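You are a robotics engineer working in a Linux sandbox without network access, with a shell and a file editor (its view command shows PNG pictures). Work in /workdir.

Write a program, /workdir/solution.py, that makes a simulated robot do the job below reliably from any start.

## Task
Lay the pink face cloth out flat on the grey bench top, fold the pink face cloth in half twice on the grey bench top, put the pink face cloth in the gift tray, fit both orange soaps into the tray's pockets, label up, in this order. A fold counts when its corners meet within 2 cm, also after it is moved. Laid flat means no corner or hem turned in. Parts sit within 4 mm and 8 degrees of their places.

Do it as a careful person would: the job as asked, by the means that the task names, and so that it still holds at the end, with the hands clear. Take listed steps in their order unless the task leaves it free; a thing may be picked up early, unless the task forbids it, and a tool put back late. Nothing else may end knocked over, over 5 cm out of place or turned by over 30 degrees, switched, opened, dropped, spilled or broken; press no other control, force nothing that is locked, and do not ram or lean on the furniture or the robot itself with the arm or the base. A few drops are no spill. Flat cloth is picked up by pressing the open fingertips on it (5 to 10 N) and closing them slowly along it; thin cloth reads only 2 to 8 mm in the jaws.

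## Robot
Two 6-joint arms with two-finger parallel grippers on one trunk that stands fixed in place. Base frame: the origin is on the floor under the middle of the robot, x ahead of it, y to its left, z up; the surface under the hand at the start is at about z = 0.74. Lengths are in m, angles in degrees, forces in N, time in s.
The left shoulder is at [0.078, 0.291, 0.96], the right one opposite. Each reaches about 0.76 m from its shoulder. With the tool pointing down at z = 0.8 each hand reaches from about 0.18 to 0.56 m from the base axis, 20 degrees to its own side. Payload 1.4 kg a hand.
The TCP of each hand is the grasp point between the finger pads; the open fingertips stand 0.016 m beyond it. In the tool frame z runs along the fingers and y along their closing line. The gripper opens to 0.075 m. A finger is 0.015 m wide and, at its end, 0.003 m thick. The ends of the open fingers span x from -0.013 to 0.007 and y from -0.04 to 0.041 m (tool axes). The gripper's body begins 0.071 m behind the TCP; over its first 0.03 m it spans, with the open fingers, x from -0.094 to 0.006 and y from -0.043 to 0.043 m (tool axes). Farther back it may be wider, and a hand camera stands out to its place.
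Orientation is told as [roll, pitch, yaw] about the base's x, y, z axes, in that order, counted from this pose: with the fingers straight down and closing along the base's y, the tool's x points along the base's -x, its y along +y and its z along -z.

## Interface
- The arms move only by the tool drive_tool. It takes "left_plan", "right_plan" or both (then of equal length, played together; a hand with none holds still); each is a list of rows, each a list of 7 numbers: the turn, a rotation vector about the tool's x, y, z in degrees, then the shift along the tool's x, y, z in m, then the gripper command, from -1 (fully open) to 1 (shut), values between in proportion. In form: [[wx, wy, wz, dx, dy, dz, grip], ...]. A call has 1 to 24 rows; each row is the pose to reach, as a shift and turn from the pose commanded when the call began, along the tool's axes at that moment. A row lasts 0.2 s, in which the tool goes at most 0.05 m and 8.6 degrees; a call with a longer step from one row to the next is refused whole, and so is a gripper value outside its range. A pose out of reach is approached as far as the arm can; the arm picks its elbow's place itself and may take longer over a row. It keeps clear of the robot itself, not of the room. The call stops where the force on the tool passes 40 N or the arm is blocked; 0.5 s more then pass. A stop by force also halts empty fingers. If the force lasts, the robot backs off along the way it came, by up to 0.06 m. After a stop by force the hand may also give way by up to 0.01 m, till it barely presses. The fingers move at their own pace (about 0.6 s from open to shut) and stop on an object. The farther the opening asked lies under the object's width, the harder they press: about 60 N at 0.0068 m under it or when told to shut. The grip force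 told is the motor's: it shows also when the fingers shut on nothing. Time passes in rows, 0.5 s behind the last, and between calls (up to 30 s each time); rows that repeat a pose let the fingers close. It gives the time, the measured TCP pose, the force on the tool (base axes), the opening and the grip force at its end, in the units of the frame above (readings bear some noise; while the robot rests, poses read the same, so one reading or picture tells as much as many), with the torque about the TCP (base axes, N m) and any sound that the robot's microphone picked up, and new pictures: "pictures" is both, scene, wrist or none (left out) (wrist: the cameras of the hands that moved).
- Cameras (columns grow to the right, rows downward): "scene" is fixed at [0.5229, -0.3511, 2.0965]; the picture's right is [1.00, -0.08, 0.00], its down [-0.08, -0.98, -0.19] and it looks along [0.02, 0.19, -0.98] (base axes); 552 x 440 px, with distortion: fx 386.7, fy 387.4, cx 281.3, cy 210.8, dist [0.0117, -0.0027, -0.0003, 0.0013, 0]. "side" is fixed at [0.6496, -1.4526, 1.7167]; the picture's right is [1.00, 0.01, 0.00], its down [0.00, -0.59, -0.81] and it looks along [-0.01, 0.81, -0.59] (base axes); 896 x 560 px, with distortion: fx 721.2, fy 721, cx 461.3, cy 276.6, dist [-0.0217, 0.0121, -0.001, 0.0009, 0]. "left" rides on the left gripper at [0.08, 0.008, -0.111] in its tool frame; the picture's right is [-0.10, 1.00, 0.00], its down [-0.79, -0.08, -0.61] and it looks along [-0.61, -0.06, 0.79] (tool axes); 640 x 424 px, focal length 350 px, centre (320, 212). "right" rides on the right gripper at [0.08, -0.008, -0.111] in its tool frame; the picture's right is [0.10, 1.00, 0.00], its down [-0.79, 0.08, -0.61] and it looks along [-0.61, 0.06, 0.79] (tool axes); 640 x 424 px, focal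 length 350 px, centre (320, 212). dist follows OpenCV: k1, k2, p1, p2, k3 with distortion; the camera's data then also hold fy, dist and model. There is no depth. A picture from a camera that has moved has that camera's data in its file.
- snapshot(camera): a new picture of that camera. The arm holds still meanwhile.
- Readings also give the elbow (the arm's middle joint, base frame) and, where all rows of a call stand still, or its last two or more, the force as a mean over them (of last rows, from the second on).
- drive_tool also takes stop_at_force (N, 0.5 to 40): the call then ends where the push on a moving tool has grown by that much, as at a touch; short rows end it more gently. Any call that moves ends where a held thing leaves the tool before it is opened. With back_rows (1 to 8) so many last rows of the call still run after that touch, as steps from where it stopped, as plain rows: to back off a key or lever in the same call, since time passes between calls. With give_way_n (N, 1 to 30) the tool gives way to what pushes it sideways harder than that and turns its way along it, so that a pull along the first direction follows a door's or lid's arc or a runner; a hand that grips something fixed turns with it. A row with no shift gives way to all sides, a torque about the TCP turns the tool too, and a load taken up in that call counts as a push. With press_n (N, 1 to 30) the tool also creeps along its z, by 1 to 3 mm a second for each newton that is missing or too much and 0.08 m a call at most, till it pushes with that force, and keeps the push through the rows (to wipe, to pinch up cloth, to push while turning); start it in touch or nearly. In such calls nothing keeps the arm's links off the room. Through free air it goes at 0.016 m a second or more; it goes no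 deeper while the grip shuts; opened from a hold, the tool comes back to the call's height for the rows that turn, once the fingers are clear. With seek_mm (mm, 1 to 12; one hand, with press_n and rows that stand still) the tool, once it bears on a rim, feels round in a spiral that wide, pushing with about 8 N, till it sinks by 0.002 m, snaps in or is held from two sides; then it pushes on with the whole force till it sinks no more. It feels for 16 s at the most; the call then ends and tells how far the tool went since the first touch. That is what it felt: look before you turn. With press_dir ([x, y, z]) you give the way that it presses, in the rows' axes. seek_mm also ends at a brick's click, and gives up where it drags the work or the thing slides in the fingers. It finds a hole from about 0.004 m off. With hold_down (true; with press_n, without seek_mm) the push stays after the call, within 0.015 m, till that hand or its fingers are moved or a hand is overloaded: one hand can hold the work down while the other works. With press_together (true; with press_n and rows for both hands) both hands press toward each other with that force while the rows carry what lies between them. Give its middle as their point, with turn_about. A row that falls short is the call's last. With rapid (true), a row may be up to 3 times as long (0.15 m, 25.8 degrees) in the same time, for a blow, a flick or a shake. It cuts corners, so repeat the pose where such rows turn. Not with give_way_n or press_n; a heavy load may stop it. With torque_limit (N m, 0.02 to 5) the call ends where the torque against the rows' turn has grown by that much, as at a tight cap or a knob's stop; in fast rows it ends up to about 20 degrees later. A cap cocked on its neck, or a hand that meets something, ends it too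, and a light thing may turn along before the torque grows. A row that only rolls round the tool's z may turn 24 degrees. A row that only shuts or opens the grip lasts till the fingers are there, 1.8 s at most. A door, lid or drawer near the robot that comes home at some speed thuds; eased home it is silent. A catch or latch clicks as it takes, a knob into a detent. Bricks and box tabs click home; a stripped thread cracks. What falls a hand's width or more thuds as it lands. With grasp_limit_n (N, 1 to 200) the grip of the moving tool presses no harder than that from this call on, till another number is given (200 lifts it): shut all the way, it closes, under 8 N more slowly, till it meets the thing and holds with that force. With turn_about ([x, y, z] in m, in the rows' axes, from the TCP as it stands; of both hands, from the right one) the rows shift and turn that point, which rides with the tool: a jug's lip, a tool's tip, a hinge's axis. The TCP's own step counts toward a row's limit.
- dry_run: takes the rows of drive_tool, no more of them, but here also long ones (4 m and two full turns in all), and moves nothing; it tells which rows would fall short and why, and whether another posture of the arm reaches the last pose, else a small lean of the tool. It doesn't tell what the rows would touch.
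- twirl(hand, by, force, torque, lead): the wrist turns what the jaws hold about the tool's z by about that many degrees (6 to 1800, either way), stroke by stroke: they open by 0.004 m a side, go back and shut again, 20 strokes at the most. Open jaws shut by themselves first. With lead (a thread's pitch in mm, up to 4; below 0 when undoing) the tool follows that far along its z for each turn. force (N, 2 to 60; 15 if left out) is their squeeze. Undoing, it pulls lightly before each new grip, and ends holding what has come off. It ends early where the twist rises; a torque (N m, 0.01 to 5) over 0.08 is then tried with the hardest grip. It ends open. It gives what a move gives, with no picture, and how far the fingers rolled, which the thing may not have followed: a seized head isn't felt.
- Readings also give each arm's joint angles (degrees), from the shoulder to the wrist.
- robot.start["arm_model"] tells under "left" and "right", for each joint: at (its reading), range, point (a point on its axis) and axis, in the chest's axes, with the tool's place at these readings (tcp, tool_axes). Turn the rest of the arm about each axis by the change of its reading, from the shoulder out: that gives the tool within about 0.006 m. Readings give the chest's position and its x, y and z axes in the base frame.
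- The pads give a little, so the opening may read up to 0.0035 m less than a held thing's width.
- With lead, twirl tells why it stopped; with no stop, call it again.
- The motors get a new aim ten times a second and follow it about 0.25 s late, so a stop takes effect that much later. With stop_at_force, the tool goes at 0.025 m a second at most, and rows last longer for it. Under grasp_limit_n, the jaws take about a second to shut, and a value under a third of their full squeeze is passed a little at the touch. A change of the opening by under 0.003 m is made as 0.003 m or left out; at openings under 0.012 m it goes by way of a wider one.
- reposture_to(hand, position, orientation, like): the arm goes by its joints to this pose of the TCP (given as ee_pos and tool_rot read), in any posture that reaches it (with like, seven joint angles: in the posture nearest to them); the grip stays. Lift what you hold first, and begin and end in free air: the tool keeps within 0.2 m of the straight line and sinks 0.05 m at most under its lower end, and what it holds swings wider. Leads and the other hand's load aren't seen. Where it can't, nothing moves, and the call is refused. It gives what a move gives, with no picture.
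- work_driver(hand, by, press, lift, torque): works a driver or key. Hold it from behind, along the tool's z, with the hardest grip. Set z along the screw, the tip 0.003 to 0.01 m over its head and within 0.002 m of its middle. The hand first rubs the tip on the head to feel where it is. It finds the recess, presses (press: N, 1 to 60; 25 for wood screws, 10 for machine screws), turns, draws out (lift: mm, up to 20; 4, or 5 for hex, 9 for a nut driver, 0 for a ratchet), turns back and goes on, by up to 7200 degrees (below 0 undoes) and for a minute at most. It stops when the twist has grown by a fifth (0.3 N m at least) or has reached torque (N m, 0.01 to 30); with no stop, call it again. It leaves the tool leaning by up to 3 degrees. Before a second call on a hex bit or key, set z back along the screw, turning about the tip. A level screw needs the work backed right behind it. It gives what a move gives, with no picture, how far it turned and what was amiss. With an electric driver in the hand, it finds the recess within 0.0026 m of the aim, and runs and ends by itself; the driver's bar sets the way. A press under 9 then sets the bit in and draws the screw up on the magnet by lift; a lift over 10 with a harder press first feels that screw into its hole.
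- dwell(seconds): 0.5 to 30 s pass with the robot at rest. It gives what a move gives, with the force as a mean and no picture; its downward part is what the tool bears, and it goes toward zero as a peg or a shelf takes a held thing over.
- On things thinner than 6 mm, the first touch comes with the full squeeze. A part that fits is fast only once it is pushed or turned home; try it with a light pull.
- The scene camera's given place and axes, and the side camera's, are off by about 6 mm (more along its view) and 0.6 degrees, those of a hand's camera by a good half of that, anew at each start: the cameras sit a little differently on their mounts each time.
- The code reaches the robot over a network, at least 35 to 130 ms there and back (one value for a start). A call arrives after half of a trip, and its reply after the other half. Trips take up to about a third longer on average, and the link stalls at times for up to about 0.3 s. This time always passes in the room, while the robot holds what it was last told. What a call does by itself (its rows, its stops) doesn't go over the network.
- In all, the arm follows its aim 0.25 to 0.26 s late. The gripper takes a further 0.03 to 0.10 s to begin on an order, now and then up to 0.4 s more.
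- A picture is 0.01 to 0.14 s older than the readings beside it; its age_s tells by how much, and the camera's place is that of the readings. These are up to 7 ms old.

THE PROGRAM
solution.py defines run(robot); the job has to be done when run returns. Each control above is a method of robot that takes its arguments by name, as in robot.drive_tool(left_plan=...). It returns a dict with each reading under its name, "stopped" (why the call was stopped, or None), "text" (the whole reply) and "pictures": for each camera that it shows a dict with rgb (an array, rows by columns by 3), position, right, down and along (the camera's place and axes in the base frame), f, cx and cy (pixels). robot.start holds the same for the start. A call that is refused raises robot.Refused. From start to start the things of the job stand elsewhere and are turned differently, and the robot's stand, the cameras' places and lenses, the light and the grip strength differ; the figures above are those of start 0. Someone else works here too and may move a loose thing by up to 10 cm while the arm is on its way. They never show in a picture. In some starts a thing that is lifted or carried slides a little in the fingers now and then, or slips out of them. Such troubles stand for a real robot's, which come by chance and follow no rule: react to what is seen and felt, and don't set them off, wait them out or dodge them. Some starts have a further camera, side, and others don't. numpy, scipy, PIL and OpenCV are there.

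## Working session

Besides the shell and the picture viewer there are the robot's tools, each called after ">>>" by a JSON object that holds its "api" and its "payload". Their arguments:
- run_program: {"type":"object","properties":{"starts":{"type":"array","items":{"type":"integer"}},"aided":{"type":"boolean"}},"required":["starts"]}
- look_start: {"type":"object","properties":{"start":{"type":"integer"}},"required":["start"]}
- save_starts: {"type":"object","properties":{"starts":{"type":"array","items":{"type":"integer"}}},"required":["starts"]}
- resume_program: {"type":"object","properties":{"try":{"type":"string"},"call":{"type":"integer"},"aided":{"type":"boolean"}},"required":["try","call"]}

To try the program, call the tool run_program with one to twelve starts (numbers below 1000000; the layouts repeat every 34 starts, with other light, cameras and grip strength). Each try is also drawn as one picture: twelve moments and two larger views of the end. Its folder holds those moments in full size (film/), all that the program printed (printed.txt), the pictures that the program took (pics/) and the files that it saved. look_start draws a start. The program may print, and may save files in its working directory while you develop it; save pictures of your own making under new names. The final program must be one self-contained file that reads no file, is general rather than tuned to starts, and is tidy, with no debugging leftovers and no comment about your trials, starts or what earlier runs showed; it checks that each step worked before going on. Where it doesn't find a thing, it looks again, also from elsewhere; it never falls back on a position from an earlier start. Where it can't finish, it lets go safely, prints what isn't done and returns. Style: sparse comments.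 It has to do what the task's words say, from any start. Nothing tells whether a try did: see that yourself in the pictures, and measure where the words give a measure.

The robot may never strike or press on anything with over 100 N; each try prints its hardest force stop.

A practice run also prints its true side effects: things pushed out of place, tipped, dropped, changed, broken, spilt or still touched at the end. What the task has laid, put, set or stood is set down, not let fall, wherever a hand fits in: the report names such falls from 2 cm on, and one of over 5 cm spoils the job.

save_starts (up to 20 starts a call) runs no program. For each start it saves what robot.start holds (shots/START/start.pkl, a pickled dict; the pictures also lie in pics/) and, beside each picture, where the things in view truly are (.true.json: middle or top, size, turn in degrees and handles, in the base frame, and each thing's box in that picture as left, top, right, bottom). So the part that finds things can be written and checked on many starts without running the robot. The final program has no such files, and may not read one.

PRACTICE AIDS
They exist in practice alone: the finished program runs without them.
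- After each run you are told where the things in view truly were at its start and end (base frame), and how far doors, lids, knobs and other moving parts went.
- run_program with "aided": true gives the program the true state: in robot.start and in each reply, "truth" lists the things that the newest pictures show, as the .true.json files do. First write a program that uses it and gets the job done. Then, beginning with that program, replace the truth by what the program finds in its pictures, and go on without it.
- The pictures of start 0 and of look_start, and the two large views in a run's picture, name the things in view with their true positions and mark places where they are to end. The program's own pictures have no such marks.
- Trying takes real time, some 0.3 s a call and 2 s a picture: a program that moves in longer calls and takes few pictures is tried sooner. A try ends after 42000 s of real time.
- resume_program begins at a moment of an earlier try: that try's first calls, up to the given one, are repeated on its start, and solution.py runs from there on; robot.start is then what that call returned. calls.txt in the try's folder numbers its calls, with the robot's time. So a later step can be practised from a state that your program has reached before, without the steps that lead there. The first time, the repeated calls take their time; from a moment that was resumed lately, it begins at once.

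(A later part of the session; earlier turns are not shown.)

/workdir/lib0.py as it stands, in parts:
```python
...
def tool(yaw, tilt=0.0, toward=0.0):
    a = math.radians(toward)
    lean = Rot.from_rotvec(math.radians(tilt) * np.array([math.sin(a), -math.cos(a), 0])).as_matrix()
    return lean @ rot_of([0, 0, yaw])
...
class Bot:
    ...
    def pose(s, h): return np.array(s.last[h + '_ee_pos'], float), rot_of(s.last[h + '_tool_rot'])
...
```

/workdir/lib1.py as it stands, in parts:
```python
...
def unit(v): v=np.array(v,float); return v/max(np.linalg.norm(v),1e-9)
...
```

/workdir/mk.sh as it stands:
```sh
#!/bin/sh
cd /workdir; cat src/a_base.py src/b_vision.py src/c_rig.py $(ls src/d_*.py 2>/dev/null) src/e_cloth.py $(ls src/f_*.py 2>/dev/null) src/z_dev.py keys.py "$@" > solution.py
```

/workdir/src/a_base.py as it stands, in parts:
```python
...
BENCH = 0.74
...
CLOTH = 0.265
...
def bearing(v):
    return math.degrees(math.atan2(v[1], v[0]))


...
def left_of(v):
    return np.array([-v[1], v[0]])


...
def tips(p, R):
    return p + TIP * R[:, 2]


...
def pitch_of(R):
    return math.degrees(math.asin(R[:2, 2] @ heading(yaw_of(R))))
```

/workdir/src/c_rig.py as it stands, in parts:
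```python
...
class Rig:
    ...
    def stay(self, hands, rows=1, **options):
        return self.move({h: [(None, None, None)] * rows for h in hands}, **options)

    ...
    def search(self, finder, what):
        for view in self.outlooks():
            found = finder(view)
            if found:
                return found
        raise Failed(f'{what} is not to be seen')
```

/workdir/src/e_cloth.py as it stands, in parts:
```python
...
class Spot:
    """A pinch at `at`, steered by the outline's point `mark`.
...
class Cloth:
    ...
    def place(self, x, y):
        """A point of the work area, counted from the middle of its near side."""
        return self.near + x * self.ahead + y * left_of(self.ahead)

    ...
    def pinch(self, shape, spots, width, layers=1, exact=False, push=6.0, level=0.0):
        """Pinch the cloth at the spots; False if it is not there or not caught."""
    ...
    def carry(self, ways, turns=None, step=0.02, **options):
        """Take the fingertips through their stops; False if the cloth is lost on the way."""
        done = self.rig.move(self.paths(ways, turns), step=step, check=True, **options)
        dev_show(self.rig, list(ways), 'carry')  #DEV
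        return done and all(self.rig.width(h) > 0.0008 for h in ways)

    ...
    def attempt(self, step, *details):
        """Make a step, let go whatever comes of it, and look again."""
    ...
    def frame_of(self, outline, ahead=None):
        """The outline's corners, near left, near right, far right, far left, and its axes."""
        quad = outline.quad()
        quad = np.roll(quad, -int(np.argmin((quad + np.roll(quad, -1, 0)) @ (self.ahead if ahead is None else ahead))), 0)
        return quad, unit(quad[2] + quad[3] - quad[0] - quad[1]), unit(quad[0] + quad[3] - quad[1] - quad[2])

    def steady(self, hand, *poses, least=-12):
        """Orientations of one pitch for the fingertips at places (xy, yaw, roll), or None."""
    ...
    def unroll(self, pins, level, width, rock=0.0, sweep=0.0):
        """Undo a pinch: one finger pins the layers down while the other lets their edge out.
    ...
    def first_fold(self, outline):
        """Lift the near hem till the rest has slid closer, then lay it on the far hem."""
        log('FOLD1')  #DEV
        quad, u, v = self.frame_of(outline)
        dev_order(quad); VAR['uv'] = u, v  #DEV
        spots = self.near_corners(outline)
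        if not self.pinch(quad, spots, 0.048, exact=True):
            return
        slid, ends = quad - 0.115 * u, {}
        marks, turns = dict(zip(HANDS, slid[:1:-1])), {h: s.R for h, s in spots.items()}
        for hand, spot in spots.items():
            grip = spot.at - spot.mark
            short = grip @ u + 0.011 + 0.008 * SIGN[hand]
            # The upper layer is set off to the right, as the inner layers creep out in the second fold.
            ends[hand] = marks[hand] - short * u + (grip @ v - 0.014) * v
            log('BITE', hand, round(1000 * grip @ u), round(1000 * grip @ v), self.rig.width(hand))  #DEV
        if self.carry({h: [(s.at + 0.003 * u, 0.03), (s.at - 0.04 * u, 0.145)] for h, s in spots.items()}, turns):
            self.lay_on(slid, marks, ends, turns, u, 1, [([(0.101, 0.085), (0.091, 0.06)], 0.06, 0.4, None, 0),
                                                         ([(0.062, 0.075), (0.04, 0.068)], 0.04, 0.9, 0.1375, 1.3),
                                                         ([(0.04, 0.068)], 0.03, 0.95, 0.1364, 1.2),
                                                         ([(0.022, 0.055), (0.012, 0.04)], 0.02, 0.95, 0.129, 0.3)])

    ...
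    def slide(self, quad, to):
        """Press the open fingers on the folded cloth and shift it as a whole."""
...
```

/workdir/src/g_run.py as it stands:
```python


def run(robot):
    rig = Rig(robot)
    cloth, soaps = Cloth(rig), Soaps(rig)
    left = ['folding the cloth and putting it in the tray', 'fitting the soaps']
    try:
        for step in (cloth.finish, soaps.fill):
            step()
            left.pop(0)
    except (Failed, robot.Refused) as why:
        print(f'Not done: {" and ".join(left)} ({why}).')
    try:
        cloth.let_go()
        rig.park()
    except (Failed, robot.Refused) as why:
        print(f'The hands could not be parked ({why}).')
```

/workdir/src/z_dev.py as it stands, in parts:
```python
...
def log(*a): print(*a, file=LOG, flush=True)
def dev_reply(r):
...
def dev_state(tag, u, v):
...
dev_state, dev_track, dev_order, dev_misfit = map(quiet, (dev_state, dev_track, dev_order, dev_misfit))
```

```bash
cd /workdir; cat > src/x34.py <<'E'
VARIANTS = [dict(land=l, rel=r) for r in ('pin', 'high', 'back', 'fast') for l in ('short', 'long')]
def dev_hang(job, tag, hand, u):
    job.rig.stay([hand], pictures='wrist'); c = TRUTH['pink face cloth']; t = tips(*job.rig.pose(hand)); B = np.array([u, left_of(u)])
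    f = lambda p: np.round(np.r_[B @ (np.array(p[:2]) - t[:2]), p[2] - BENCH] * 1000).astype(int).tolist()
    P = VAR['pairs']; oc = np.array(c['own_corners'])[[P['right'][1], P['right'][0], P['left'][0], P['left'][1]]]
    log('HANG', tag, 'tipz', round(1000 * (t[2] - BENCH)), 'centre', f(c['centre']), 'corners', [f(p) for p in c['corners']], 'own', [f(p) for p in oc])
def cycle(self, outline, V):
    log('STOW'); log('VARIANT', V)
    rig, hand, bite = self.rig, 'right', V.get('bite', 0.046)
    quad, u, v = self.frame_of(outline, self.spine)
    at = quad[1] + V.get('inset', 0.027) * unit(quad[0] - quad[1]) + bite * u
    yaw = bearing(u) - 90
    home = self.place(0.12, -0.1)
    turns = self.steady(hand, (at - 0.025 * u, yaw, 8), (at, yaw, 40), (home + 0.06 * u, yaw, 40), (home, yaw, 35), (home - 0.025 * u, yaw, 10), least=-4)
    if not turns: return self.slide(quad, self.place(0.13, -0.07))
    R = tool(yaw, pitch_of(turns[0])); log('  plans', [(0, round(pitch_of(R)), 0)])
    spot = Spot(at, quad[1] + 0.02 * v, R, u, 0.012)
    if not self.pinch(quad, {hand: spot}, bite + 0.018, 4, True, 8.0): return
    rig.stay([hand], pictures='wrist'); dev_state('held', u, v)
    if rig.width(hand) < 0.007:
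        log('NOTE thin', rig.width(hand)); return self.unroll({hand: spot}, 0.013, bite + 0.012)
    end = Spot(home, None, R, u, 0.008, spot.trim)
    def down(*stops, **options):
        return self.carry({hand: [(end.at + x * u + V.get('diag', 0) * x * v, self.floor[hand] + z, None, end.stop(0, 0, 0.004 * (z > 0.03))[3]) for x, z in stops]}, **options)
    self.carry({hand: [(spot.at + x * u, z) for x, z in ((0.005, 0.045), (0.025, 0.095), (0.03, 0.15))]}, {hand: spot.stop(0, 0)[3]})
    if V['land'] == 'short':
        down((0.06, 0.15), step=0.025, hold=1); dev_hang(self, 'air', hand, u)
        down((0.055, 0.105), (0.035, 0.069), (0.013, 0.044), step=0.012)
    else:
        down((0.115, 0.15), step=0.025, hold=1); dev_hang(self, 'air', hand, u)
        down((0.11, 0.11), (0.075, 0.085), (0.04, 0.06), (0.015, 0.042), step=0.012)
    if V['rel'] == 'high': down((0, 0.034), step=0.01, hold=1)
    else: down((0.002, 0.029), (0, 0.022), step=0.01, hold=1)
    dev_hang(self, 'down', hand, u); dev_state('down', u, v)
    width = bite + 0.012
    if V['rel'] == 'pin': self.unroll({hand: end}, 0.013, width)
    elif V['rel'] == 'high': self.unroll({hand: end}, 0.028, width)
    elif V['rel'] == 'fast':
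        self.carry({hand: [end.stop(width, self.floor[hand] + 0.016)]}, step=0.04, hold=2)
        self.carry({hand: [end.stop(width, self.floor[hand] + 0.06)]})
    else:
        def stop(w, z, x):
            xy, *rest = end.stop(w, self.floor[hand] + z); return (xy + x * u, *rest)
        self.carry({hand: [stop(w, z, x) for w, z, x in ((0.014, 0.012, 0), (0.023, 0.009, 0.002), (0.032, 0.006, 0.007), (0.041, 0.005, 0.012), (0.05, 0.005, 0.017), (width, 0.005, 0.02))]}, hold=1)
        self.carry({hand: [stop(width, z, 0.02) for z in (0.015, 0.03, 0.06)]})
    self.spine = u
def put_in(self, outline):
    k = int(abs(self.rig.robot.start['pictures']['scene']['position'][0]) * 1e4)
    for i in range(9):
        if not 0.2 < outline.area / CLOTH ** 2 < 0.34: break
        outline = self.attempt(cycle, self, outline, VARIANTS[(k + 3 * i) % len(VARIANTS)])
        dev_state('stow', self.spine, left_of(self.spine)); log('BED along 0 0 across 0 0 area', round(outline.area / CLOTH ** 2, 3))
    if i: raise TimeoutError
    return outline
Cloth.put_in = put_in
real_run=run
def run(robot):
    dev_reply(robot.start); VAR['cap']=CAP
    try: real_run(robot)
    except TimeoutError: pass
    except Exception: log('  | EXC',traceback.format_exc()[-600:])
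    log('END',NOW[0])
CAP=470
E
sed -i 's/(0.062, 0.075), (0.04, 0.068)\], 0.04, 0.9, 0.1375/(0.062, 0.075), (0.04, 0.068)], 0.04, 0.9, 0.1375/' src/e_cloth.py
./mk.sh src/g_run.py src/x34.py; W=0.0104 SEQ="[0,1,2,3,4,4,4,4]" python3 fake.py 4; grep EXC -A12 log.txt; grep -E "VARIANT|HANG|SLIDE|NOTE" log.txt | cut -c1-150 | head -20
```

```text
4 471.1999999999989
NOTE level right -12.3 -12.3
NOTE level right -12.8 -20.0
NOTE doubled
NOTE level right -13.9 -20.0
NOTE level right -13.9 -20.0
NOTE again
NOTE again
NOTE level left -10.4 -20.0
NOTE level left -10.6 -20.0
VARIANT {'land': 'long', 'rel': 'fast'}
NOTE level right -18.1 -20.0
NOTE level right -18.1 -20.0
NOTE again
NOTE again
HANG air tipz 111 centre [45, -178, 15] corners [[84, -56, 6], [-51, -80, 3], [-43, -284, 13], [104, -226, 21]] own [[-45, -239, 3], [-51, -80, 3], [8
HANG down tipz -18 centre [160, -179, 15] corners [[199, -56, 6], [64, -81, 3], [72, -285, 13], [219, -226, 21]] own [[70, -240, 3], [64, -81, 3], [19
VARIANT {'land': 'short', 'rel': 'high'}
NOTE level right -17.6 -20.0
NOTE level right -17.4 -20.0
NOTE again
```

>>> {"api": "run_program", "payload": {"starts": [137,138,140,131,214,206,205,129,122,113,110,108], "aided": true}}

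```text
start 137: the program ran to its end; ended at 478 s after 365 calls; force stops 0; side effects: none; picture: runs/051_start137/film.png
truly, at the start (base frame, m): pink face cloth middle [0.524, 0.221, 0.757], its own corners [[0.512, 0.242, 0.743], [0.402, 0.179, 0.75], [0.48, 0.116, 0.748], [0.617, 0.178, 0.743]], 40% lying open; grey bench top top [0.545, -0.18, 0.74], turned -90.0 degrees; gift tray top [0.403, -0.285, 0.745], turned -84.0 degrees; wooden gift tray middle [0.406, -0.315, 0.756], turned -84.0 degrees; lemongrass guest soap middle [0.24, -0.281, 0.754], turned -90.0 degrees; lemongrass guest soap middle [0.24, -0.359, 0.754], turned -90.0 degrees; white soap tray middle [0.24, -0.32, 0.744], turned -90.0 degrees
truly, at the end (base frame, m): pink face cloth middle [0.414, 0.103, 0.753], its own corners [[0.471, 0.043, 0.759], [0.467, 0.032, 0.749], [0.469, 0.024, 0.743], [0.512, 0.087, 0.743]], 32% lying open; grey bench top top [0.545, -0.18, 0.74], turned -90.0 degrees; gift tray top [0.403, -0.285, 0.745], turned -84.0 degrees; wooden gift tray middle [0.406, -0.315, 0.756], turned -84.0 degrees; lemongrass guest soap middle [0.24, -0.281, 0.754], turned -90.0 degrees; lemongrass guest soap middle [0.24, -0.359, 0.754], turned -90.0 degrees; white soap tray middle [0.24, -0.32, 0.744], turned -90.0 degrees

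start 138: the program ran to its end; ended at 402 s after 312 calls; force stops 0; side effects: none; picture: runs/051_start138/film.png
truly, at the start (base frame, m): pink face cloth middle [0.692, 0.328, 0.758], its own corners [[0.685, 0.354, 0.743], [0.561, 0.329, 0.745], [0.607, 0.318, 0.764], [0.762, 0.249, 0.743]], 36% lying open; grey bench top top [0.595, -0.13, 0.74], turned -90.0 degrees; gift tray top [0.57, -0.204, 0.745], turned 169.0 degrees; wooden gift tray middle [0.54, -0.198, 0.756], turned 169.0 degrees; lemongrass guest soap middle [0.282, -0.236, 0.754], turned -97.0 degrees; lemongrass guest soap middle [0.273, -0.313, 0.754], turned -97.0 degrees; white soap tray middle [0.277, -0.274, 0.744], turned -97.0 degrees
truly, at the end (base frame, m): pink face cloth middle [0.419, 0.078, 0.754], its own corners [[0.464, 0.002, 0.757], [0.459, -0.001, 0.752], [0.458, -0.001, 0.743], [0.533, 0.099, 0.743]], 32% lying open; grey bench top top [0.595, -0.13, 0.74], turned -90.0 degrees; gift tray top [0.57, -0.204, 0.745], turned 169.0 degrees; wooden gift tray middle [0.54, -0.198, 0.756], turned 169.0 degrees; lemongrass guest soap middle [0.282, -0.236, 0.754], turned -97.0 degrees; lemongrass guest soap middle [0.273, -0.313, 0.754], turned -97.0 degrees; white soap tray middle [0.277, -0.274, 0.744], turned -97.0 degrees

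start 140: the program ran to its end; ended at 327 s after 245 calls; force stops 0; side effects: none; picture: runs/051_start140/film.png
truly, at the start (base frame, m): pink face cloth middle [0.625, 0.208, 0.755], its own corners [[0.624, 0.242, 0.742], [0.502, 0.247, 0.746], [0.527, 0.112, 0.743], [0.686, 0.118, 0.743]], 48% lying open; grey bench top top [0.545, -0.18, 0.74], turned -90.0 degrees; gift tray top [0.438, -0.208, 0.745], turned -79.0 degrees; wooden gift tray middle [0.444, -0.238, 0.756], turned -79.0 degrees; lemongrass guest soap middle [0.237, -0.267, 0.754], turned -87.0 degrees; lemongrass guest soap middle [0.241, -0.345, 0.754], turned -87.0 degrees; white soap tray middle [0.239, -0.306, 0.744], turned -87.0 degrees
truly, at the end (base frame, m): pink face cloth middle [0.399, 0.097, 0.753], its own corners [[0.47, 0.149, 0.749], [0.446, 0.037, 0.767], [0.464, 0.054, 0.76], [0.477, 0.008, 0.743]], 34% lying open; grey bench top top [0.545, -0.18, 0.74], turned -90.0 degrees; gift tray top [0.438, -0.208, 0.745], turned -79.0 degrees; wooden gift tray middle [0.444, -0.238, 0.756], turned -79.0 degrees; lemongrass guest soap middle [0.237, -0.267, 0.754], turned -87.0 degrees; lemongrass guest soap middle [0.241, -0.345, 0.754], turned -87.0 degrees; white soap tray middle [0.239, -0.306, 0.744], turned -87.0 degrees

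start 131: the program ran to its end; ended at 503 s after 378 calls; force stops 1, the hardest at 40 N; side effects: none; picture: runs/051_start131/film.png
truly, at the start (base frame, m): pink face cloth middle [0.549, 0.19, 0.758], its own corners [[0.549, 0.216, 0.742], [0.422, 0.211, 0.745], [0.452, 0.161, 0.76], [0.607, 0.104, 0.743]], 39% lying open; grey bench top top [0.545, -0.23, 0.74], turned -90.0 degrees; gift tray top [0.42, -0.467, 0.745], turned 90.0 degrees; wooden gift tray middle [0.42, -0.436, 0.756], turned 90.0 degrees; lemongrass guest soap middle [0.249, -0.308, 0.754], turned -114.0 degrees; lemongrass guest soap middle [0.217, -0.379, 0.754], turned -114.0 degrees; white soap tray middle [0.233, -0.344, 0.744], turned -114.0 degrees
truly, at the end (base frame, m): pink face cloth middle [0.408, 0.094, 0.753], its own corners [[0.474, 0.056, 0.757], [0.459, 0.042, 0.758], [0.474, 0.025, 0.744], [0.484, 0.034, 0.745]], 30% lying open; grey bench top top [0.545, -0.23, 0.74], turned -90.0 degrees; gift tray top [0.42, -0.467, 0.745], turned 90.0 degrees; wooden gift tray middle [0.42, -0.436, 0.756], turned 90.0 degrees; lemongrass guest soap middle [0.249, -0.308, 0.754], turned -114.0 degrees; lemongrass guest soap middle [0.217, -0.379, 0.754], turned -114.0 degrees; white soap tray middle [0.233, -0.344, 0.744], turned -114.0 degrees

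start 214: the program ran to its end; ended at 474 s after 366 calls; force stops 0; side effects: none; picture: runs/051_start214/film.png
truly, at the start (base frame, m): pink face cloth middle [0.613, 0.449, 0.758], its own corners [[0.604, 0.473, 0.743], [0.485, 0.457, 0.745], [0.521, 0.416, 0.761], [0.678, 0.367, 0.743]], 39% lying open; grey bench top top [0.595, -0.03, 0.74], turned -90.0 degrees; gift tray top [0.557, -0.184, 0.745], turned -140.0 degrees; wooden gift tray middle [0.534, -0.204, 0.756], turned -140.0 degrees; lemongrass guest soap middle [0.284, -0.128, 0.754], turned -98.0 degrees; lemongrass guest soap middle [0.274, -0.206, 0.754], turned -98.0 degrees; white soap tray middle [0.279, -0.167, 0.744], turned -98.0 degrees
truly, at the end (base frame, m): pink face cloth middle [0.364, 0.093, 0.756], its own corners [[0.426, 0.031, 0.768], [0.421, 0.028, 0.763], [0.413, 0.035, 0.743], [0.434, 0.052, 0.743]], 27% lying open; grey bench top top [0.595, -0.03, 0.74], turned -90.0 degrees; gift tray top [0.557, -0.184, 0.745], turned -140.0 degrees; wooden gift tray middle [0.534, -0.204, 0.756], turned -140.0 degrees; lemongrass guest soap middle [0.284, -0.128, 0.754], turned -98.0 degrees; lemongrass guest soap middle [0.274, -0.206, 0.754], turned -98.0 degrees; white soap tray middle [0.279, -0.167, 0.744], turned -98.0 degrees

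start 206: the program ran to its end; ended at 489 s after 370 calls; force stops 0; side effects: none; picture: runs/051_start206/film.png
truly, at the start (base frame, m): pink face cloth middle [0.692, 0.328, 0.758], its own corners [[0.685, 0.354, 0.743], [0.561, 0.329, 0.745], [0.607, 0.318, 0.764], [0.762, 0.249, 0.743]], 36% lying open; grey bench top top [0.595, -0.13, 0.74], turned -90.0 degrees; gift tray top [0.57, -0.204, 0.745], turned 169.0 degrees; wooden gift tray middle [0.54, -0.198, 0.756], turned 169.0 degrees; lemongrass guest soap middle [0.282, -0.236, 0.754], turned -97.0 degrees; lemongrass guest soap middle [0.273, -0.313, 0.754], turned -97.0 degrees; white soap tray middle [0.277, -0.274, 0.744], turned -97.0 degrees
truly, at the end (base frame, m): pink face cloth middle [0.426, 0.086, 0.754], its own corners [[0.468, 0.017, 0.762], [0.472, 0.017, 0.755], [0.463, 0.007, 0.747], [0.485, 0.016, 0.743]], 28% lying open; grey bench top top [0.595, -0.13, 0.74], turned -90.0 degrees; gift tray top [0.57, -0.204, 0.745], turned 169.0 degrees; wooden gift tray middle [0.54, -0.198, 0.756], turned 169.0 degrees; lemongrass guest soap middle [0.282, -0.236, 0.754], turned -97.0 degrees; lemongrass guest soap middle [0.273, -0.313, 0.754], turned -97.0 degrees; white soap tray middle [0.277, -0.274, 0.744], turned -97.0 degrees

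start 205: the program ran to its end; ended at 389 s after 289 calls; force stops 0; side effects: none; picture: runs/051_start205/film.png
truly, at the start (base frame, m): pink face cloth middle [0.524, 0.221, 0.757], its own corners [[0.512, 0.242, 0.743], [0.402, 0.179, 0.75], [0.48, 0.116, 0.748], [0.617, 0.178, 0.743]], 40% lying open; grey bench top top [0.545, -0.18, 0.74], turned -90.0 degrees; gift tray top [0.403, -0.285, 0.745], turned -84.0 degrees; wooden gift tray middle [0.406, -0.315, 0.756], turned -84.0 degrees; lemongrass guest soap middle [0.24, -0.281, 0.754], turned -90.0 degrees; lemongrass guest soap middle [0.24, -0.359, 0.754], turned -90.0 degrees; white soap tray middle [0.24, -0.32, 0.744], turned -90.0 degrees
truly, at the end (base frame, m): pink face cloth middle [0.392, 0.094, 0.752], its own corners [[0.466, 0.056, 0.76], [0.454, 0.034, 0.747], [0.449, 0.012, 0.743], [0.497, 0.097, 0.744]], 33% lying open; grey bench top top [0.545, -0.18, 0.74], turned -90.0 degrees; gift tray top [0.403, -0.285, 0.745], turned -84.0 degrees; wooden gift tray middle [0.406, -0.315, 0.756], turned -84.0 degrees; lemongrass guest soap middle [0.24, -0.281, 0.754], turned -90.0 degrees; lemongrass guest soap middle [0.24, -0.359, 0.754], turned -90.0 degrees; white soap tray middle [0.24, -0.32, 0.744], turned -90.0 degrees

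start 129: the program ran to its end; ended at 482 s after 379 calls; force stops 0; side effects: none; picture: runs/051_start129/film.png
truly, at the start (base frame, m): pink face cloth middle [0.587, 0.232, 0.757], its own corners [[0.579, 0.258, 0.743], [0.461, 0.209, 0.75], [0.521, 0.136, 0.751], [0.679, 0.176, 0.743]], 41% lying open; grey bench top top [0.545, -0.18, 0.74], turned -90.0 degrees; gift tray top [0.47, -0.243, 0.745], turned -113.0 degrees; wooden gift tray middle [0.458, -0.272, 0.756], turned -113.0 degrees; lemongrass guest soap middle [0.232, -0.26, 0.754], turned -83.0 degrees; lemongrass guest soap middle [0.241, -0.337, 0.754], turned -83.0 degrees; white soap tray middle [0.236, -0.299, 0.744], turned -83.0 degrees
truly, at the end (base frame, m): pink face cloth middle [0.403, 0.075, 0.756], its own corners [[0.479, 0.082, 0.745], [0.437, 0.009, 0.766], [0.456, -0.011, 0.743], [0.471, 0.018, 0.743]], 31% lying open; grey bench top top [0.545, -0.18, 0.74], turned -90.0 degrees; gift tray top [0.47, -0.243, 0.745], turned -113.0 degrees; wooden gift tray middle [0.458, -0.272, 0.756], turned -113.0 degrees; lemongrass guest soap middle [0.232, -0.26, 0.754], turned -83.0 degrees; lemongrass guest soap middle [0.241, -0.337, 0.754], turned -83.0 degrees; white soap tray middle [0.236, -0.299, 0.744], turned -83.0 degrees

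start 122: the program ran to its end; ended at 506 s after 376 calls; force stops 0; side effects: none; picture: runs/051_start122/film.png
truly, at the start (base frame, m): pink face cloth middle [0.581, 0.247, 0.755], its own corners [[0.58, 0.279, 0.742], [0.459, 0.284, 0.748], [0.482, 0.154, 0.743], [0.641, 0.157, 0.743]], 47% lying open; grey bench top top [0.595, -0.18, 0.74], turned -90.0 degrees; gift tray top [0.473, -0.265, 0.745], turned -90.0 degrees; wooden gift tray middle [0.473, -0.296, 0.756], turned -90.0 degrees; lemongrass guest soap middle [0.282, -0.262, 0.754], turned -102.0 degrees; lemongrass guest soap middle [0.266, -0.338, 0.754], turned -102.0 degrees; white soap tray middle [0.274, -0.3, 0.744], turned -102.0 degrees
truly, at the end (base frame, m): pink face cloth middle [0.39, 0.066, 0.754], its own corners [[0.47, 0.045, 0.76], [0.457, 0.02, 0.759], [0.462, 0.008, 0.753], [0.456, 0.001, 0.744]], 28% lying open; grey bench top top [0.595, -0.18, 0.74], turned -90.0 degrees; gift tray top [0.473, -0.265, 0.745], turned -90.0 degrees; wooden gift tray middle [0.473, -0.296, 0.756], turned -90.0 degrees; lemongrass guest soap middle [0.282, -0.262, 0.754], turned -102.0 degrees; lemongrass guest soap middle [0.266, -0.338, 0.754], turned -102.0 degrees; white soap tray middle [0.274, -0.3, 0.744], turned -102.0 degrees

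start 113: the program ran to its end; ended at 481 s after 381 calls; force stops 0; side effects: none; picture: runs/051_start113/film.png
truly, at the start (base frame, m): pink face cloth middle [0.587, 0.236, 0.757], its own corners [[0.582, 0.262, 0.743], [0.458, 0.246, 0.749], [0.508, 0.158, 0.747], [0.655, 0.157, 0.743]], 40% lying open; grey bench top top [0.595, -0.18, 0.74], turned -90.0 degrees; gift tray top [0.488, -0.293, 0.745], turned -78.0 degrees; wooden gift tray middle [0.495, -0.323, 0.756], turned -78.0 degrees; lemongrass guest soap middle [0.3, -0.281, 0.754], turned -99.0 degrees; lemongrass guest soap middle [0.289, -0.358, 0.754], turned -99.0 degrees; white soap tray middle [0.295, -0.319, 0.744], turned -99.0 degrees
truly, at the end (base frame, m): pink face cloth middle [0.381, 0.065, 0.757], its own corners [[0.444, 0.006, 0.764], [0.43, -0.002, 0.77], [0.424, 0.003, 0.743], [0.466, 0.031, 0.743]], 29% lying open; grey bench top top [0.595, -0.18, 0.74], turned -90.0 degrees; gift tray top [0.488, -0.293, 0.745], turned -78.0 degrees; wooden gift tray middle [0.495, -0.323, 0.756], turned -78.0 degrees; lemongrass guest soap middle [0.3, -0.281, 0.754], turned -99.0 degrees; lemongrass guest soap middle [0.289, -0.358, 0.754], turned -99.0 degrees; white soap tray middle [0.295, -0.319, 0.744], turned -99.0 degrees

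start 110: the program ran to its end; ended at 511 s after 383 calls; force stops 0; side effects: none; picture: runs/051_start110/film.png
truly, at the start (base frame, m): pink face cloth middle [0.598, 0.228, 0.756], its own corners [[0.598, 0.267, 0.743], [0.469, 0.212, 0.75], [0.531, 0.127, 0.745], [0.693, 0.175, 0.744]], 43% lying open; grey bench top top [0.545, -0.18, 0.74], turned -90.0 degrees; gift tray top [0.481, -0.342, 0.745], turned 159.0 degrees; wooden gift tray middle [0.452, -0.33, 0.756], turned 159.0 degrees; lemongrass guest soap middle [0.235, -0.284, 0.754], turned -98.0 degrees; lemongrass guest soap middle [0.224, -0.362, 0.754], turned -98.0 degrees; white soap tray middle [0.23, -0.323, 0.744], turned -98.0 degrees
truly, at the end (base frame, m): pink face cloth middle [0.421, 0.071, 0.752], its own corners [[0.491, 0.033, 0.761], [0.482, 0.015, 0.759], [0.488, -0.001, 0.746], [0.495, 0.011, 0.743]], 28% lying open; grey bench top top [0.545, -0.18, 0.74], turned -90.0 degrees; gift tray top [0.481, -0.342, 0.745], turned 159.0 degrees; wooden gift tray middle [0.452, -0.33, 0.756], turned 159.0 degrees; lemongrass guest soap middle [0.235, -0.284, 0.754], turned -98.0 degrees; lemongrass guest soap middle [0.224, -0.362, 0.754], turned -98.0 degrees; white soap tray middle [0.23, -0.323, 0.744], turned -98.0 degrees

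start 108: the program ran to its end; ended at 480 s after 365 calls; force stops 0; side effects: none; picture: runs/051_start108/film.png
truly, at the start (base frame, m): pink face cloth middle [0.563, 0.284, 0.758], its own corners [[0.553, 0.309, 0.742], [0.437, 0.252, 0.745], [0.486, 0.219, 0.762], [0.647, 0.232, 0.743]], 38% lying open; grey bench top top [0.545, -0.18, 0.74], turned -90.0 degrees; gift tray top [0.489, -0.25, 0.745], turned -167.0 degrees; wooden gift tray middle [0.459, -0.257, 0.756], turned -167.0 degrees; lemongrass guest soap middle [0.235, -0.226, 0.754], turned -102.0 degrees; lemongrass guest soap middle [0.219, -0.302, 0.754], turned -102.0 degrees; white soap tray middle [0.227, -0.264, 0.744], turned -102.0 degrees
truly, at the end (base frame, m): pink face cloth middle [0.412, 0.074, 0.755], its own corners [[0.471, 0.017, 0.762], [0.46, 0.004, 0.752], [0.467, 0.006, 0.747], [0.476, 0.01, 0.745]], 27% lying open; grey bench top top [0.545, -0.18, 0.74], turned -90.0 degrees; gift tray top [0.489, -0.25, 0.745], turned -167.0 degrees; wooden gift tray middle [0.459, -0.257, 0.756], turned -167.0 degrees; lemongrass guest soap middle [0.235, -0.226, 0.754], turned -102.0 degrees; lemongrass guest soap middle [0.219, -0.302, 0.754], turned -102.0 degrees; white soap tray middle [0.227, -0.264, 0.744], turned -102.0 degrees
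```

```bash
cd /workdir; for d in runs/051_start*; do echo "== ${d##*start}"; grep -E "^ST (fold2|stow)|^VARIANT|NOTE thin|stopped|EXC" $d/log.txt | sed -e "s/VARIANT {'land': '\(.*\)', 'rel': '\(.*\)'}/\1-\2/" -e 's/ A \[.*top/ top/' -e 's/^ST //' | awk '/^(long|short)/{printf "%-11s",$0;next}{print}' | cut -c1-120; done
```

```text
== 108
fold2 B[-4, 0] C[-4, 8] D[10, 3] max=15 z [3, 8, 23, 23] top 40 t=178
long-back  stow B[-12, 5] C[-13, 13] D[2, 6] max=18 z [3, 4, 20, 22] top 40 t=228
short-pin  stow B[-5, 0] C[-10, 3] D[5, -9] max=19 z [3, 5, 27, 25] top 46 t=269
long-high  stow B[-13, 4] C[-11, 7] D[3, -5] max=19 z [3, 3, 12, 20] top 39 t=312
short-fast stow B[-13, 6] C[-14, 12] D[3, 1] max=20 z [3, 3, 14, 23] top 36 t=353
long-pin   stow B[-20, 13] C[-20, 21] D[-6, 6] max=29 z [6, 3, 14, 22] top 40 t=397
short-back stow B[-7, 10] C[-7, 16] D[9, 6] max=19 z [6, 7, 13, 21] top 41 t=439
long-fast  stow B[-4, 9] C[-6, 16] D[7, 5] max=17 z [5, 7, 12, 22] top 38 t=480
== 110
fold2 B[-4, -3] C[-4, 5] D[12, -6] max=21 z [3, 10, 23, 24] top 42 t=157
short-pin  stow B[-7, 1] C[-7, 12] D[8, -5] max=22 z [3, 6, 24, 24] top 35 t=201
long-high  stow B[-14, 8] C[-15, 18] D[0, 2] max=23 z [3, 3, 20, 21] top 40 t=244
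short-fast stow B[-21, 8] C[-9, 14] D[8, 1] max=30 z [3, 6, 21, 22] top 38 t=290
long-pin   stow B[-21, 13] C[-9, 17] D[4, 4] max=27 z [3, 3, 22, 22] top 37 t=337
short-back stow B[-3, 7] C[7, 16] D[19, 7] max=22 z [3, 10, 17, 24] top 38 t=380
long-fast  stow B[3, 5] C[11, 13] D[23, 2] max=23 z [3, 11, 19, 27] top 42 t=423
short-high stow B[2, 2] C[13, 7] D[28, -4] max=28 z [3, 10, 21, 30] top 47 t=467
long-back  stow B[-11, 9] C[6, 12] D[22, 0] max=34 z [3, 6, 19, 21] top 40 t=511
== 113
fold2 B[-8, 5] C[-6, 8] D[11, -6] max=22 z [3, 11, 24, 24] top 44 t=150
short-high stow B[-10, 6] C[-5, 12] D[10, -3] max=22 z [4, 9, 24, 22] top 39 t=192
long-back  stow B[-16, 8] C[-13, 12] D[4, 1] max=22 z [4, 5, 21, 22] top 43 t=234
short-pin  stow B[-14, 11] C[-17, 18] D[0, 4] max=25 z [3, 3, 20, 26] top 34 t=274
long-high  stow B[-25, 19] C[-18, 23] D[-3, 6] max=31 z [4, 3, 21, 20] top 39 t=317
short-fast stow B[-22, 13] C[-14, 14] D[-2, 1] max=26 z [5, 3, 24, 22] top 36 t=355
long-pin   stow B[-28, 12] C[-19, 10] D[-7, -5] max=30 z [3, 3, 19, 16] top 40 t=398
short-back stow B[-36, 38] C[-33, 34] D[-21, 20] max=52 z [4, 11, 34, 28] top 41 t=440
long-fast  stow B[-9, 50] C[-16, 46] D[-14, 30] max=50 z [3, 3, 30, 24] top 46 t=481
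== 122
  | ['stopped in row 8 (left hand): the held thing left the tool; the commanded pose is now the measured one']
fold2 B[-7, 4] C[-6, 13] D[8, 0] max=18 z [3, 12, 24, 25] top 45 t=166
short-back stow B[-13, 2] C[-19, 12] D[0, -3] max=24 z [5, 8, 23, 33] top 38 t=209
long-fast  stow B[4, -7] C[5, 3] D[17, -17] max=24 z [3, 11, 26, 25] top 39 t=251
short-high stow B[8, -5] C[8, 1] D[30, -15] max=33 z [3, 8, 18, 18] top 39 t=296
long-back  stow B[2, -6] C[7, -1] D[26, -18] max=32 z [3, 9, 17, 19] top 41 t=340
short-pin  stow B[8, -10] C[15, -6] D[36, -22] max=42 z [3, 8, 17, 18] top 46 t=381
long-high  stow B[5, -13] C[16, -10] D[32, -29] max=43 z [3, 8, 17, 20] top 47 t=423
short-fast stow B[9, -9] C[19, -5] D[40, -24] max=46 z [3, 11, 17, 19] top 47 t=463
long-pin   stow B[5, -7] C[18, -5] D[40, -24] max=46 z [4, 13, 19, 20] top 49 t=506
== 129
fold2 B[-5, -1] C[-6, 10] D[8, 2] max=15 z [3, 8, 25, 23] top 41 t=164
short-back stow B[-8, 3] C[-4, 15] D[13, 5] max=21 z [4, 7, 20, 22] top 40 t=205
long-fast  stow B[-15, 2] C[-10, 11] D[5, 2] max=20 z [4, 5, 18, 21] top 40 t=243
short-high stow B[-20, 8] C[-3, 11] D[12, -2] max=34 z [4, 3, 18, 21] top 41 t=282
long-back  stow B[-24, 8] C[-9, 11] D[6, 0] max=31 z [3, 3, 18, 21] top 41 t=322
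short-pin  stow B[-15, 16] C[5, 21] D[18, 14] max=33 z [3, 3, 19, 26] top 44 t=362
long-high  stow B[-22, 20] C[2, 23] D[17, 14] max=39 z [3, 4, 19, 22] top 40 t=402
short-fast stow B[-25, 21] C[9, 25] D[35, 21] max=60 z [3, 3, 20, 26] top 41 t=442
long-pin   stow B[-25, 21] C[-2, 35] D[61, -21] max=96 z [3, 3, 26, 5] top 48 t=482
== 131
  | ['stopped in row 3 (left hand): the force on the tool passed its limit at 40 N (the readings are from after the stop
fold2 B[-7, 10] C[-8, 21] D[4, 5] max=22 z [3, 11, 16, 24] top 46 t=156
short-back stow B[-8, 13] C[-3, 23] D[9, 1] max=25 z [4, 6, 16, 21] top 41 t=205
long-fast  stow B[-15, 16] C[-12, 30] D[-2, 9] max=32 z [4, 3, 18, 22] top 40 t=248
short-high stow B[-15, 15] C[1, 25] D[12, 7] max=28 z [3, 8, 22, 21] top 39 t=291
long-back  stow B[-13, 9] C[-3, 21] D[11, 3] max=24 z [3, 3, 19, 17] top 39 t=334
short-pin  stow B[-8, 6] C[1, 19] D[15, 3] max=23 z [4, 3, 24, 26] top 41 t=376
long-high  stow B[-13, 14] C[2, 28] D[14, 11] max=28 z [5, 5, 16, 18] top 39 t=419
short-fast stow B[-7, 8] C[18, 15] D[30, -1] max=38 z [4, 6, 17, 18] top 45 t=460
long-pin   stow B[-8, 11] C[9, 24] D[23, 9] max=31 z [5, 4, 18, 17] top 42 t=503
== 137
  | ['stopped in row 4 (left hand): the held thing left the tool; the commanded pose is now the measured one']
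fold2 B[-7, -3] C[-5, 1] D[8, 1] max=16 z [3, 12, 25, 24] top 44 t=174
long-pin   stow B[-12, 1] C[-15, 5] D[3, -1] max=19 z [3, 7, 15, 22] top 38 t=224
short-back stow B[-12, 0] C[-12, 5] D[3, 0] max=16 z [3, 6, 14, 22] top 37 t=268
long-fast  stow B[-12, 1] C[-14, 5] D[1, 2] max=15 z [3, 6, 11, 21] top 39 t=309
short-high stow B[-10, -2] C[-8, 0] D[9, -8] max=20 z [3, 6, 13, 22] top 38 t=352
long-back  stow B[-18, -5] C[-16, -3] D[-3, -12] max=18 z [3, 3, 11, 21] top 38 t=395
short-pin  stow B[-19, 0] C[-12, 2] D[4, -6] max=23 z [3, 3, 14, 22] top 40 t=436
long-high  stow B[-69, 33] C[-61, 36] D[-50, 34] max=76 z [3, 3, 9, 19] top 37 t=478
== 138
fold2 B[-13, 3] C[-12, 5] D[-5, 10] max=13 z [3, 11, 20, 29] top 44 t=156
long-back  stow B[-16, -1] C[-15, -3] D[-12, -4] max=16 z [3, 3, 16, 23] top 36 t=198
short-pin  stow B[-20, 0] C[-14, -3] D[-11, -5] max=20 z [3, 3, 16, 23] top 38 t=236
long-high  stow B[-24, 2] C[-17, -1] D[-15, -3] max=24 z [3, 3, 15, 20] top 38 t=282
short-fast stow B[-40, 39] C[-40, 38] D[-37, 36] max=56 z [3, 3, 11, 17] top 32 t=322
long-pin   stow B[-95, 49] C[-93, 47] D[-90, 43] max=107 z [3, 3, 10, 14] top 30 t=362
short-back stow B[-120, 34] C[-120, 33] D[-115, 30] max=125 z [3, 3, 12, 17] top 31 t=402
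== 140
fold2 B[-6, 2] C[-14, 19] D[9, 7] max=26 z [3, 11, 20, 23] top 41 t=161
short-back stow B[18, 2] C[8, 15] D[33, 8] max=34 z [3, 11, 19, 23] top 44 t=202
long-fast  stow B[24, 2] C[11, 16] D[35, 10] max=37 z [3, 10, 21, 21] top 43 t=244
short-high stow B[53, 9] C[36, 27] D[63, 22] max=67 z [3, 26, 37, 44] top 44 t=286
long-back  stow B[48, 1] C[36, 23] D[138, -28] max=141 z [3, 20, 27, 9] top 41 t=327
== 205
fold2 B[-7, 1] C[-9, 4] D[7, -1] max=17 z [3, 10, 21, 25] top 42 t=217
long-pin   stow B[-14, -5] C[-16, -1] D[0, -16] max=22 z [3, 3, 9, 19] top 38 t=265
short-back stow B[-37, 41] C[-50, 42] D[-29, 28] max=65 z [4, 4, 23, 34] top 40 t=307
long-fast  stow B[-40, 53] C[-32, 51] D[-23, 27] max=66 z [4, 3, 8, 21] top 35 t=348
short-high stow B[-74, 64] C[-53, 54] D[-34, 38] max=98 z [4, 3, 7, 20] top 37 t=389
== 206
fold2 B[-12, 4] C[-14, 4] D[-3, 12] max=14 z [3, 9, 17, 22] top 45 t=186
long-back  stow B[-13, 15] C[-15, 14] D[-8, 20] max=21 z [4, 4, 14, 23] top 37 t=235
short-pin  stow B[-12, 14] C[-15, 15] D[-12, 22] max=25 z [5, 6, 14, 22] top 33 t=277
long-high  stow B[-23, 23] C[-21, 22] D[-18, 24] max=32 z [4, 3, 13, 23] top 40 t=322
short-fast stow B[-8, 15] C[-8, 14] D[-10, 20] max=22 z [5, 7, 17, 25] top 36 t=362
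long-pin   stow B[-22, 15] C[-11, 9] D[-9, 12] max=26 z [3, 3, 16, 24] top 41 t=404
short-back stow B[-9, 16] C[3, 10] D[4, 13] max=18 z [5, 5, 15, 22] top 36 t=446
long-fast  stow B[-13, 20] C[-1, 13] D[-2, 17] max=24 z [3, 7, 15, 22] top 39 t=489
== 214
fold2 B[-11, 5] C[-10, 7] D[2, 6] max=13 z [3, 11, 25, 22] top 42 t=180
long-fast  stow B[-16, 0] C[-16, 0] D[-2, -6] max=16 z [3, 3, 19, 21] top 37 t=222
short-high stow B[-15, -7] C[-8, -14] D[8, -20] max=27 z [3, 3, 16, 20] top 45 t=262
long-back  stow B[-19, -8] C[-16, -11] D[-2, -15] max=21 z [3, 3, 14, 19] top 38 t=306
short-pin  stow B[-38, 35] C[-38, 36] D[-26, 30] max=52 z [3, 3, 19, 25] top 41 t=347
long-high  stow B[-37, 49] C[-25, 35] D[-21, 28] max=62 z [3, 3, 7, 10] top 36 t=390
short-fast stow B[-32, 34] C[-21, 25] D[-19, 20] max=46 z [3, 3, 11, 17] top 36 t=431
long-pin   stow B[-11, 25] C[-20, 19] D[-18, 13] max=27 z [3, 3, 23, 28] top 37 t=474
```

```bash
cd /workdir; cat > r22.py <<'E'
import re,glob,sys,numpy as np
np.set_printoptions(precision=1,suppress=True,linewidth=200)
def nums(s): return [float(x) for x in re.findall(r'-?\d+\.?\d*',s)]
def st(l):
    m=re.search(r'B\[(.*?)\] C\[(.*?)\] D\[(.*?)\] max=(\d+) z \[(.*?)\] A \[(.*?)\] top (\d+)',l)
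    return None if not m else dict(v=np.array(nums(m[1])+nums(m[2])+nums(m[3])),mx=int(m[4]),z=nums(m[5]),A=nums(m[6]),top=int(m[7]))
def load(*runs):
  rows=[]
  for r in runs:
    for f in sorted(glob.glob(f'runs/{r}_start*/log.txt')):
      cur=last=None;k=0
      for l in open(f):
        l=l.rstrip()
        if l.startswith('ST fold2'): last=st(l)
        if l=='STOW': cur=dict(name=f.split('/')[1].replace('_start','_'),bench=last,k=k,V={}); k+=1
        elif cur is not None:
            if l.startswith('VARIANT'): cur['V']=eval(l[8:])
            if l.startswith('  gauge'): cur['g']=nums(l)
            if l.startswith('  LEVEL'): cur['lv']=nums(l)[1:]
            if l.startswith('  pinch'): cur['ez']=nums(l.split('e=')[1])[2]; cur['w']=nums(l.split('w=')[1])[0]*1000
            if l.startswith('  carry') and 'down' not in cur: cur['w2']=nums(l.split('w=')[1])[0]*1000
            if l.startswith('HANG'): cur[l.split()[1]+'_h']=l
            if l.startswith('ST held'): cur['held']=st(l)
            if l.startswith('ST down'): cur['down']=st(l)
            if l.startswith('ST stow'): cur['fin']=last=st(l)
            if l.startswith('BED'):
                if cur.get('down') and cur['bench'] and cur['fin']: rows.append(cur)
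                cur=None
  return rows
if __name__=='__main__':
  rows=[c for c in load(*sys.argv[1:]) if c['bench']['mx']<36]
  for key in rows[0]['V']:
    for val in sorted({c['V'][key] for c in rows}):
        S=[c for c in rows if c['V'][key]==val]; d=np.array([c['fin']['v']-c['bench']['v'] for c in S]); ok=abs(d).max(1)<22
        print(f'{key}={str(val):6s} n={len(S)} big={(~ok).sum()} mean',d[ok].mean(0),'sd',d[ok].std(0),'top',np.mean([c['fin']['top'] for c in S]).round(1))
  for c in rows:
    d=c['fin']['v']-c['bench']['v']
    if abs(d).max()>=22: print(c['name'],c['k'],*c['V'].values(),'bench',c['bench']['v'],'held',c['held']['v'],c['held']['z'],'down',c['down']['v'],c['down']['z'],'fin',c['fin']['v'],'w',c['w'],c['w2'],'ez',c['ez'],'in',c['g'][0])
E
python3 r22.py 051; grep -h "HANG air" runs/051_start1{08,10,22}/log.txt | cut -c1-130 | head -12; grep -B6 -A3 "force on the tool passed" runs/051_start131/log.txt | cut -c1-200
```

```text
land=long   n=33 big=2 mean [-4.9  1.9 -4.1  1.3 -4.7 -0.1] sd [4.8 4.5 3.6 4.8 3.6 6.1] top 39.3
land=short  n=33 big=5 mean [ 2.6 -0.7  5.1 -1.6  5.7 -1.4] sd [6.3 4.1 6.7 5.9 6.5 6.2] top 39.5
rel=back   n=20 big=3 mean [-1.   0.4 -0.9  0.4 -1.2  0.1] sd [8.1 4.4 8.4 4.2 8.5 4.9] top 39.4
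rel=fast   n=15 big=2 mean [ 0.7 -1.5  1.3 -2.5  0.5 -1.6] sd [6.4 3.6 7.1 5.6 7.1 5.9] top 38.7
rel=high   n=15 big=1 mean [-3.9  2.6  1.4  0.5  2.2 -0.4] sd [4.5 4.7 5.5 6.1 6.9 6. ] top 40.0
rel=pin    n=16 big=1 mean [-1.1  1.1 -0.3  0.9 -0.3 -1.1] sd [6.1 4.3 6.  5.8 6.1 7.4] top 39.5
051_113 6 short back bench [-28.  12. -19.  10.  -7.  -5.] held [ -9.   9. -13.   5.  -3.  -6.] [5.0, 12.0, 23.0, 27.0] down [-20.  39. -26.  36. -15.  23.] [4.0, 23.0, 45.0, 43.0] fin [-36.  38. -33.  34. -21.  20.] w 7.5 7.3 ez 5.1 in -2.1
051_122 1 long fast bench [-13.   2. -19.  12.   0.  -3.] held [ -5.   0. -19.  12. -10.  -6.] [11.0, 16.0, 40.0, 27.0] down [ -5.  -1. -18.  12.  -8.  -6.] [29.0, 36.0, 60.0, 47.0] fin [  4.  -7.   5.   3.  17. -17.] w 9.4 8.8 ez 4.7 in 0.6
051_137 6 long high bench [-19.   0. -12.   2.   4.  -6.] held [-7.  1. -8.  0. -2. -1.] [5.0, 7.0, 28.0, 31.0] down [-46.  46. -47.  44. -40.  43.] [3.0, 24.0, 46.0, 47.0] fin [-69.  33. -61.  36. -50.  34.] w 8.1 7.8 ez 11.7 in -2.5
051_138 3 short fast bench [-24.   2. -17.  -1. -15.  -3.] held [ -4.   2. -13.  -3. -13.  -2.] [2.0, 5.0, 27.0, 33.0] down [ -7.  30. -11.  24. -10.  25.] [3.0, 24.0, 48.0, 54.0] fin [-40.  39. -40.  38. -37.  36.] w 8.3 7.6 ez 3.9 in -4.2
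051_140 0 short back bench [ -6.   2. -14.  19.   9.   7.] held [ 4. -4. -4.  5.  7.  1.] [3.0, 11.0, 47.0, 38.0] down [ 6. -5.  3.  5. 13. -1.] [19.0, 28.0, 66.0, 55.0] fin [18.  2.  8. 15. 33.  8.] w 10.4 9.5 ez 8.4 in -2.0
051_205 1 short back bench [-14.  -5. -16.  -1.   0. -16.] held [ -6.  -2.  -1.  -3.  -2. -15.] [3.0, 4.0, 16.0, 30.0] down [-28.  40. -25.  41. -22.  28.] [4.0, 18.0, 33.0, 46.0] fin [-37.  41. -50.  42. -29.  28.] w 8.5 7.9 ez 11.9 in -2.7
051_214 3 short pin bench [-19.  -8. -16. -11.  -2. -15.] held [ 4. -1. -8. -3. -2. -9.] [4.0, 11.0, 38.0, 36.0] down [-13.  48. -22.  45. -16.  40.] [3.0, 27.0, 56.0, 53.0] fin [-38.  35. -38.  36. -26.  30.] w 8.1 7.8 ez 11.2 in -1.4
HANG air tipz 150 centre [-8, 13, 101] corners [[9, 82, 49], [-64, 54, 136], [-35, -35, 163], [30, -48, 64]] own [[-24, -41, 127],
HANG air tipz 160 centre [-6, 23, 103] corners [[-73, 54, 123], [-79, 11, 97], [33, -37, 62], [19, 80, 51]] own [[-11, -28, 140], 
HANG air tipz 158 centre [-8, 14, 111] corners [[-60, 61, 149], [-73, 8, 129], [25, -47, 58], [12, 83, 61]] own [[-11, -33, 139], 
HANG air tipz 162 centre [-2, 18, 111] corners [[18, 89, 68], [-61, 52, 144], [-17, -41, 137], [31, -37, 57]] own [[-22, -30, 137]
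HANG air tipz 155 centre [-6, 12, 94] corners [[6, 81, 41], [-68, 45, 125], [-19, -44, 116], [42, -45, 50]] own [[-30, -30, 134], 
HANG air tipz 155 centre [-2, 14, 105] corners [[17, 86, 64], [-61, 42, 138], [-11, -47, 108], [44, -43, 58]] own [[-13, -41, 142]
HANG air tipz 157 centre [-3, 15, 106] corners [[23, 78, 51], [-56, 68, 137], [-15, -46, 146], [28, -53, 60]] own [[-20, -40, 135]
HANG air tipz 147 centre [-3, 23, 101] corners [[21, 83, 45], [-62, 70, 129], [-66, 12, 94], [36, -44, 77]] own [[-12, -17, 140], 
HANG air tipz 148 centre [-8, 18, 104] corners [[7, 84, 50], [-68, 57, 136], [-20, -35, 145], [35, -46, 58]] own [[-14, -29, 138],
HANG air tipz 145 centre [-6, 21, 105] corners [[15, 91, 58], [-64, 63, 139], [-23, -34, 164], [33, -39, 54]] own [[-24, -23, 134]
HANG air tipz 147 centre [-3, 19, 100] corners [[22, 85, 47], [-59, 63, 131], [-70, 12, 112], [30, -45, 47]] own [[-21, -29, 137],
HANG air tipz 148 centre [-1, 15, 100] corners [[-58, 61, 130], [-65, 4, 114], [34, -48, 49], [20, 81, 44]] own [[-19, -43, 145], 
LOOK t=66/192 area=1.01 angles=[95, 99, 91, 108] open=1.0 top=0.75 oc=[[0.566, 0.314, 0.743], [0.306, 0.289, 0.743], [0.323, 0.032, 0.743], [0.583, 0.045, 0.743]]
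FOLD1
  sight left [-1. -4.] [ 4. 13.] 0.97
  sight right [3. 0.] [ 2. 26.] 0.98
  sight left [1. 0.] [3. 9.] 0.97
  sight right [0. 0.] [ 6. 26.] 0.98
  | ['stopped in row 3 (left hand): the force on the tool passed its limit at 40 N (the readings are from after the stop); the commanded pose is now the measured one']
  touch   t=80 l p=[0.308 0.275 0.757] e=[0. 0. 0.] rot=[ 12. -14. -89.] F=[1. 1. 6.] w=0.0476 ff=0.1
  touch   t=80 r p=[0.321 0.054 0.767] e=[0. 0. 0.] rot=[-10. -19.  97.] F=[3. 2. 7.] w=0.0481 ff=0.0
  level left -2.4 -5.6
```

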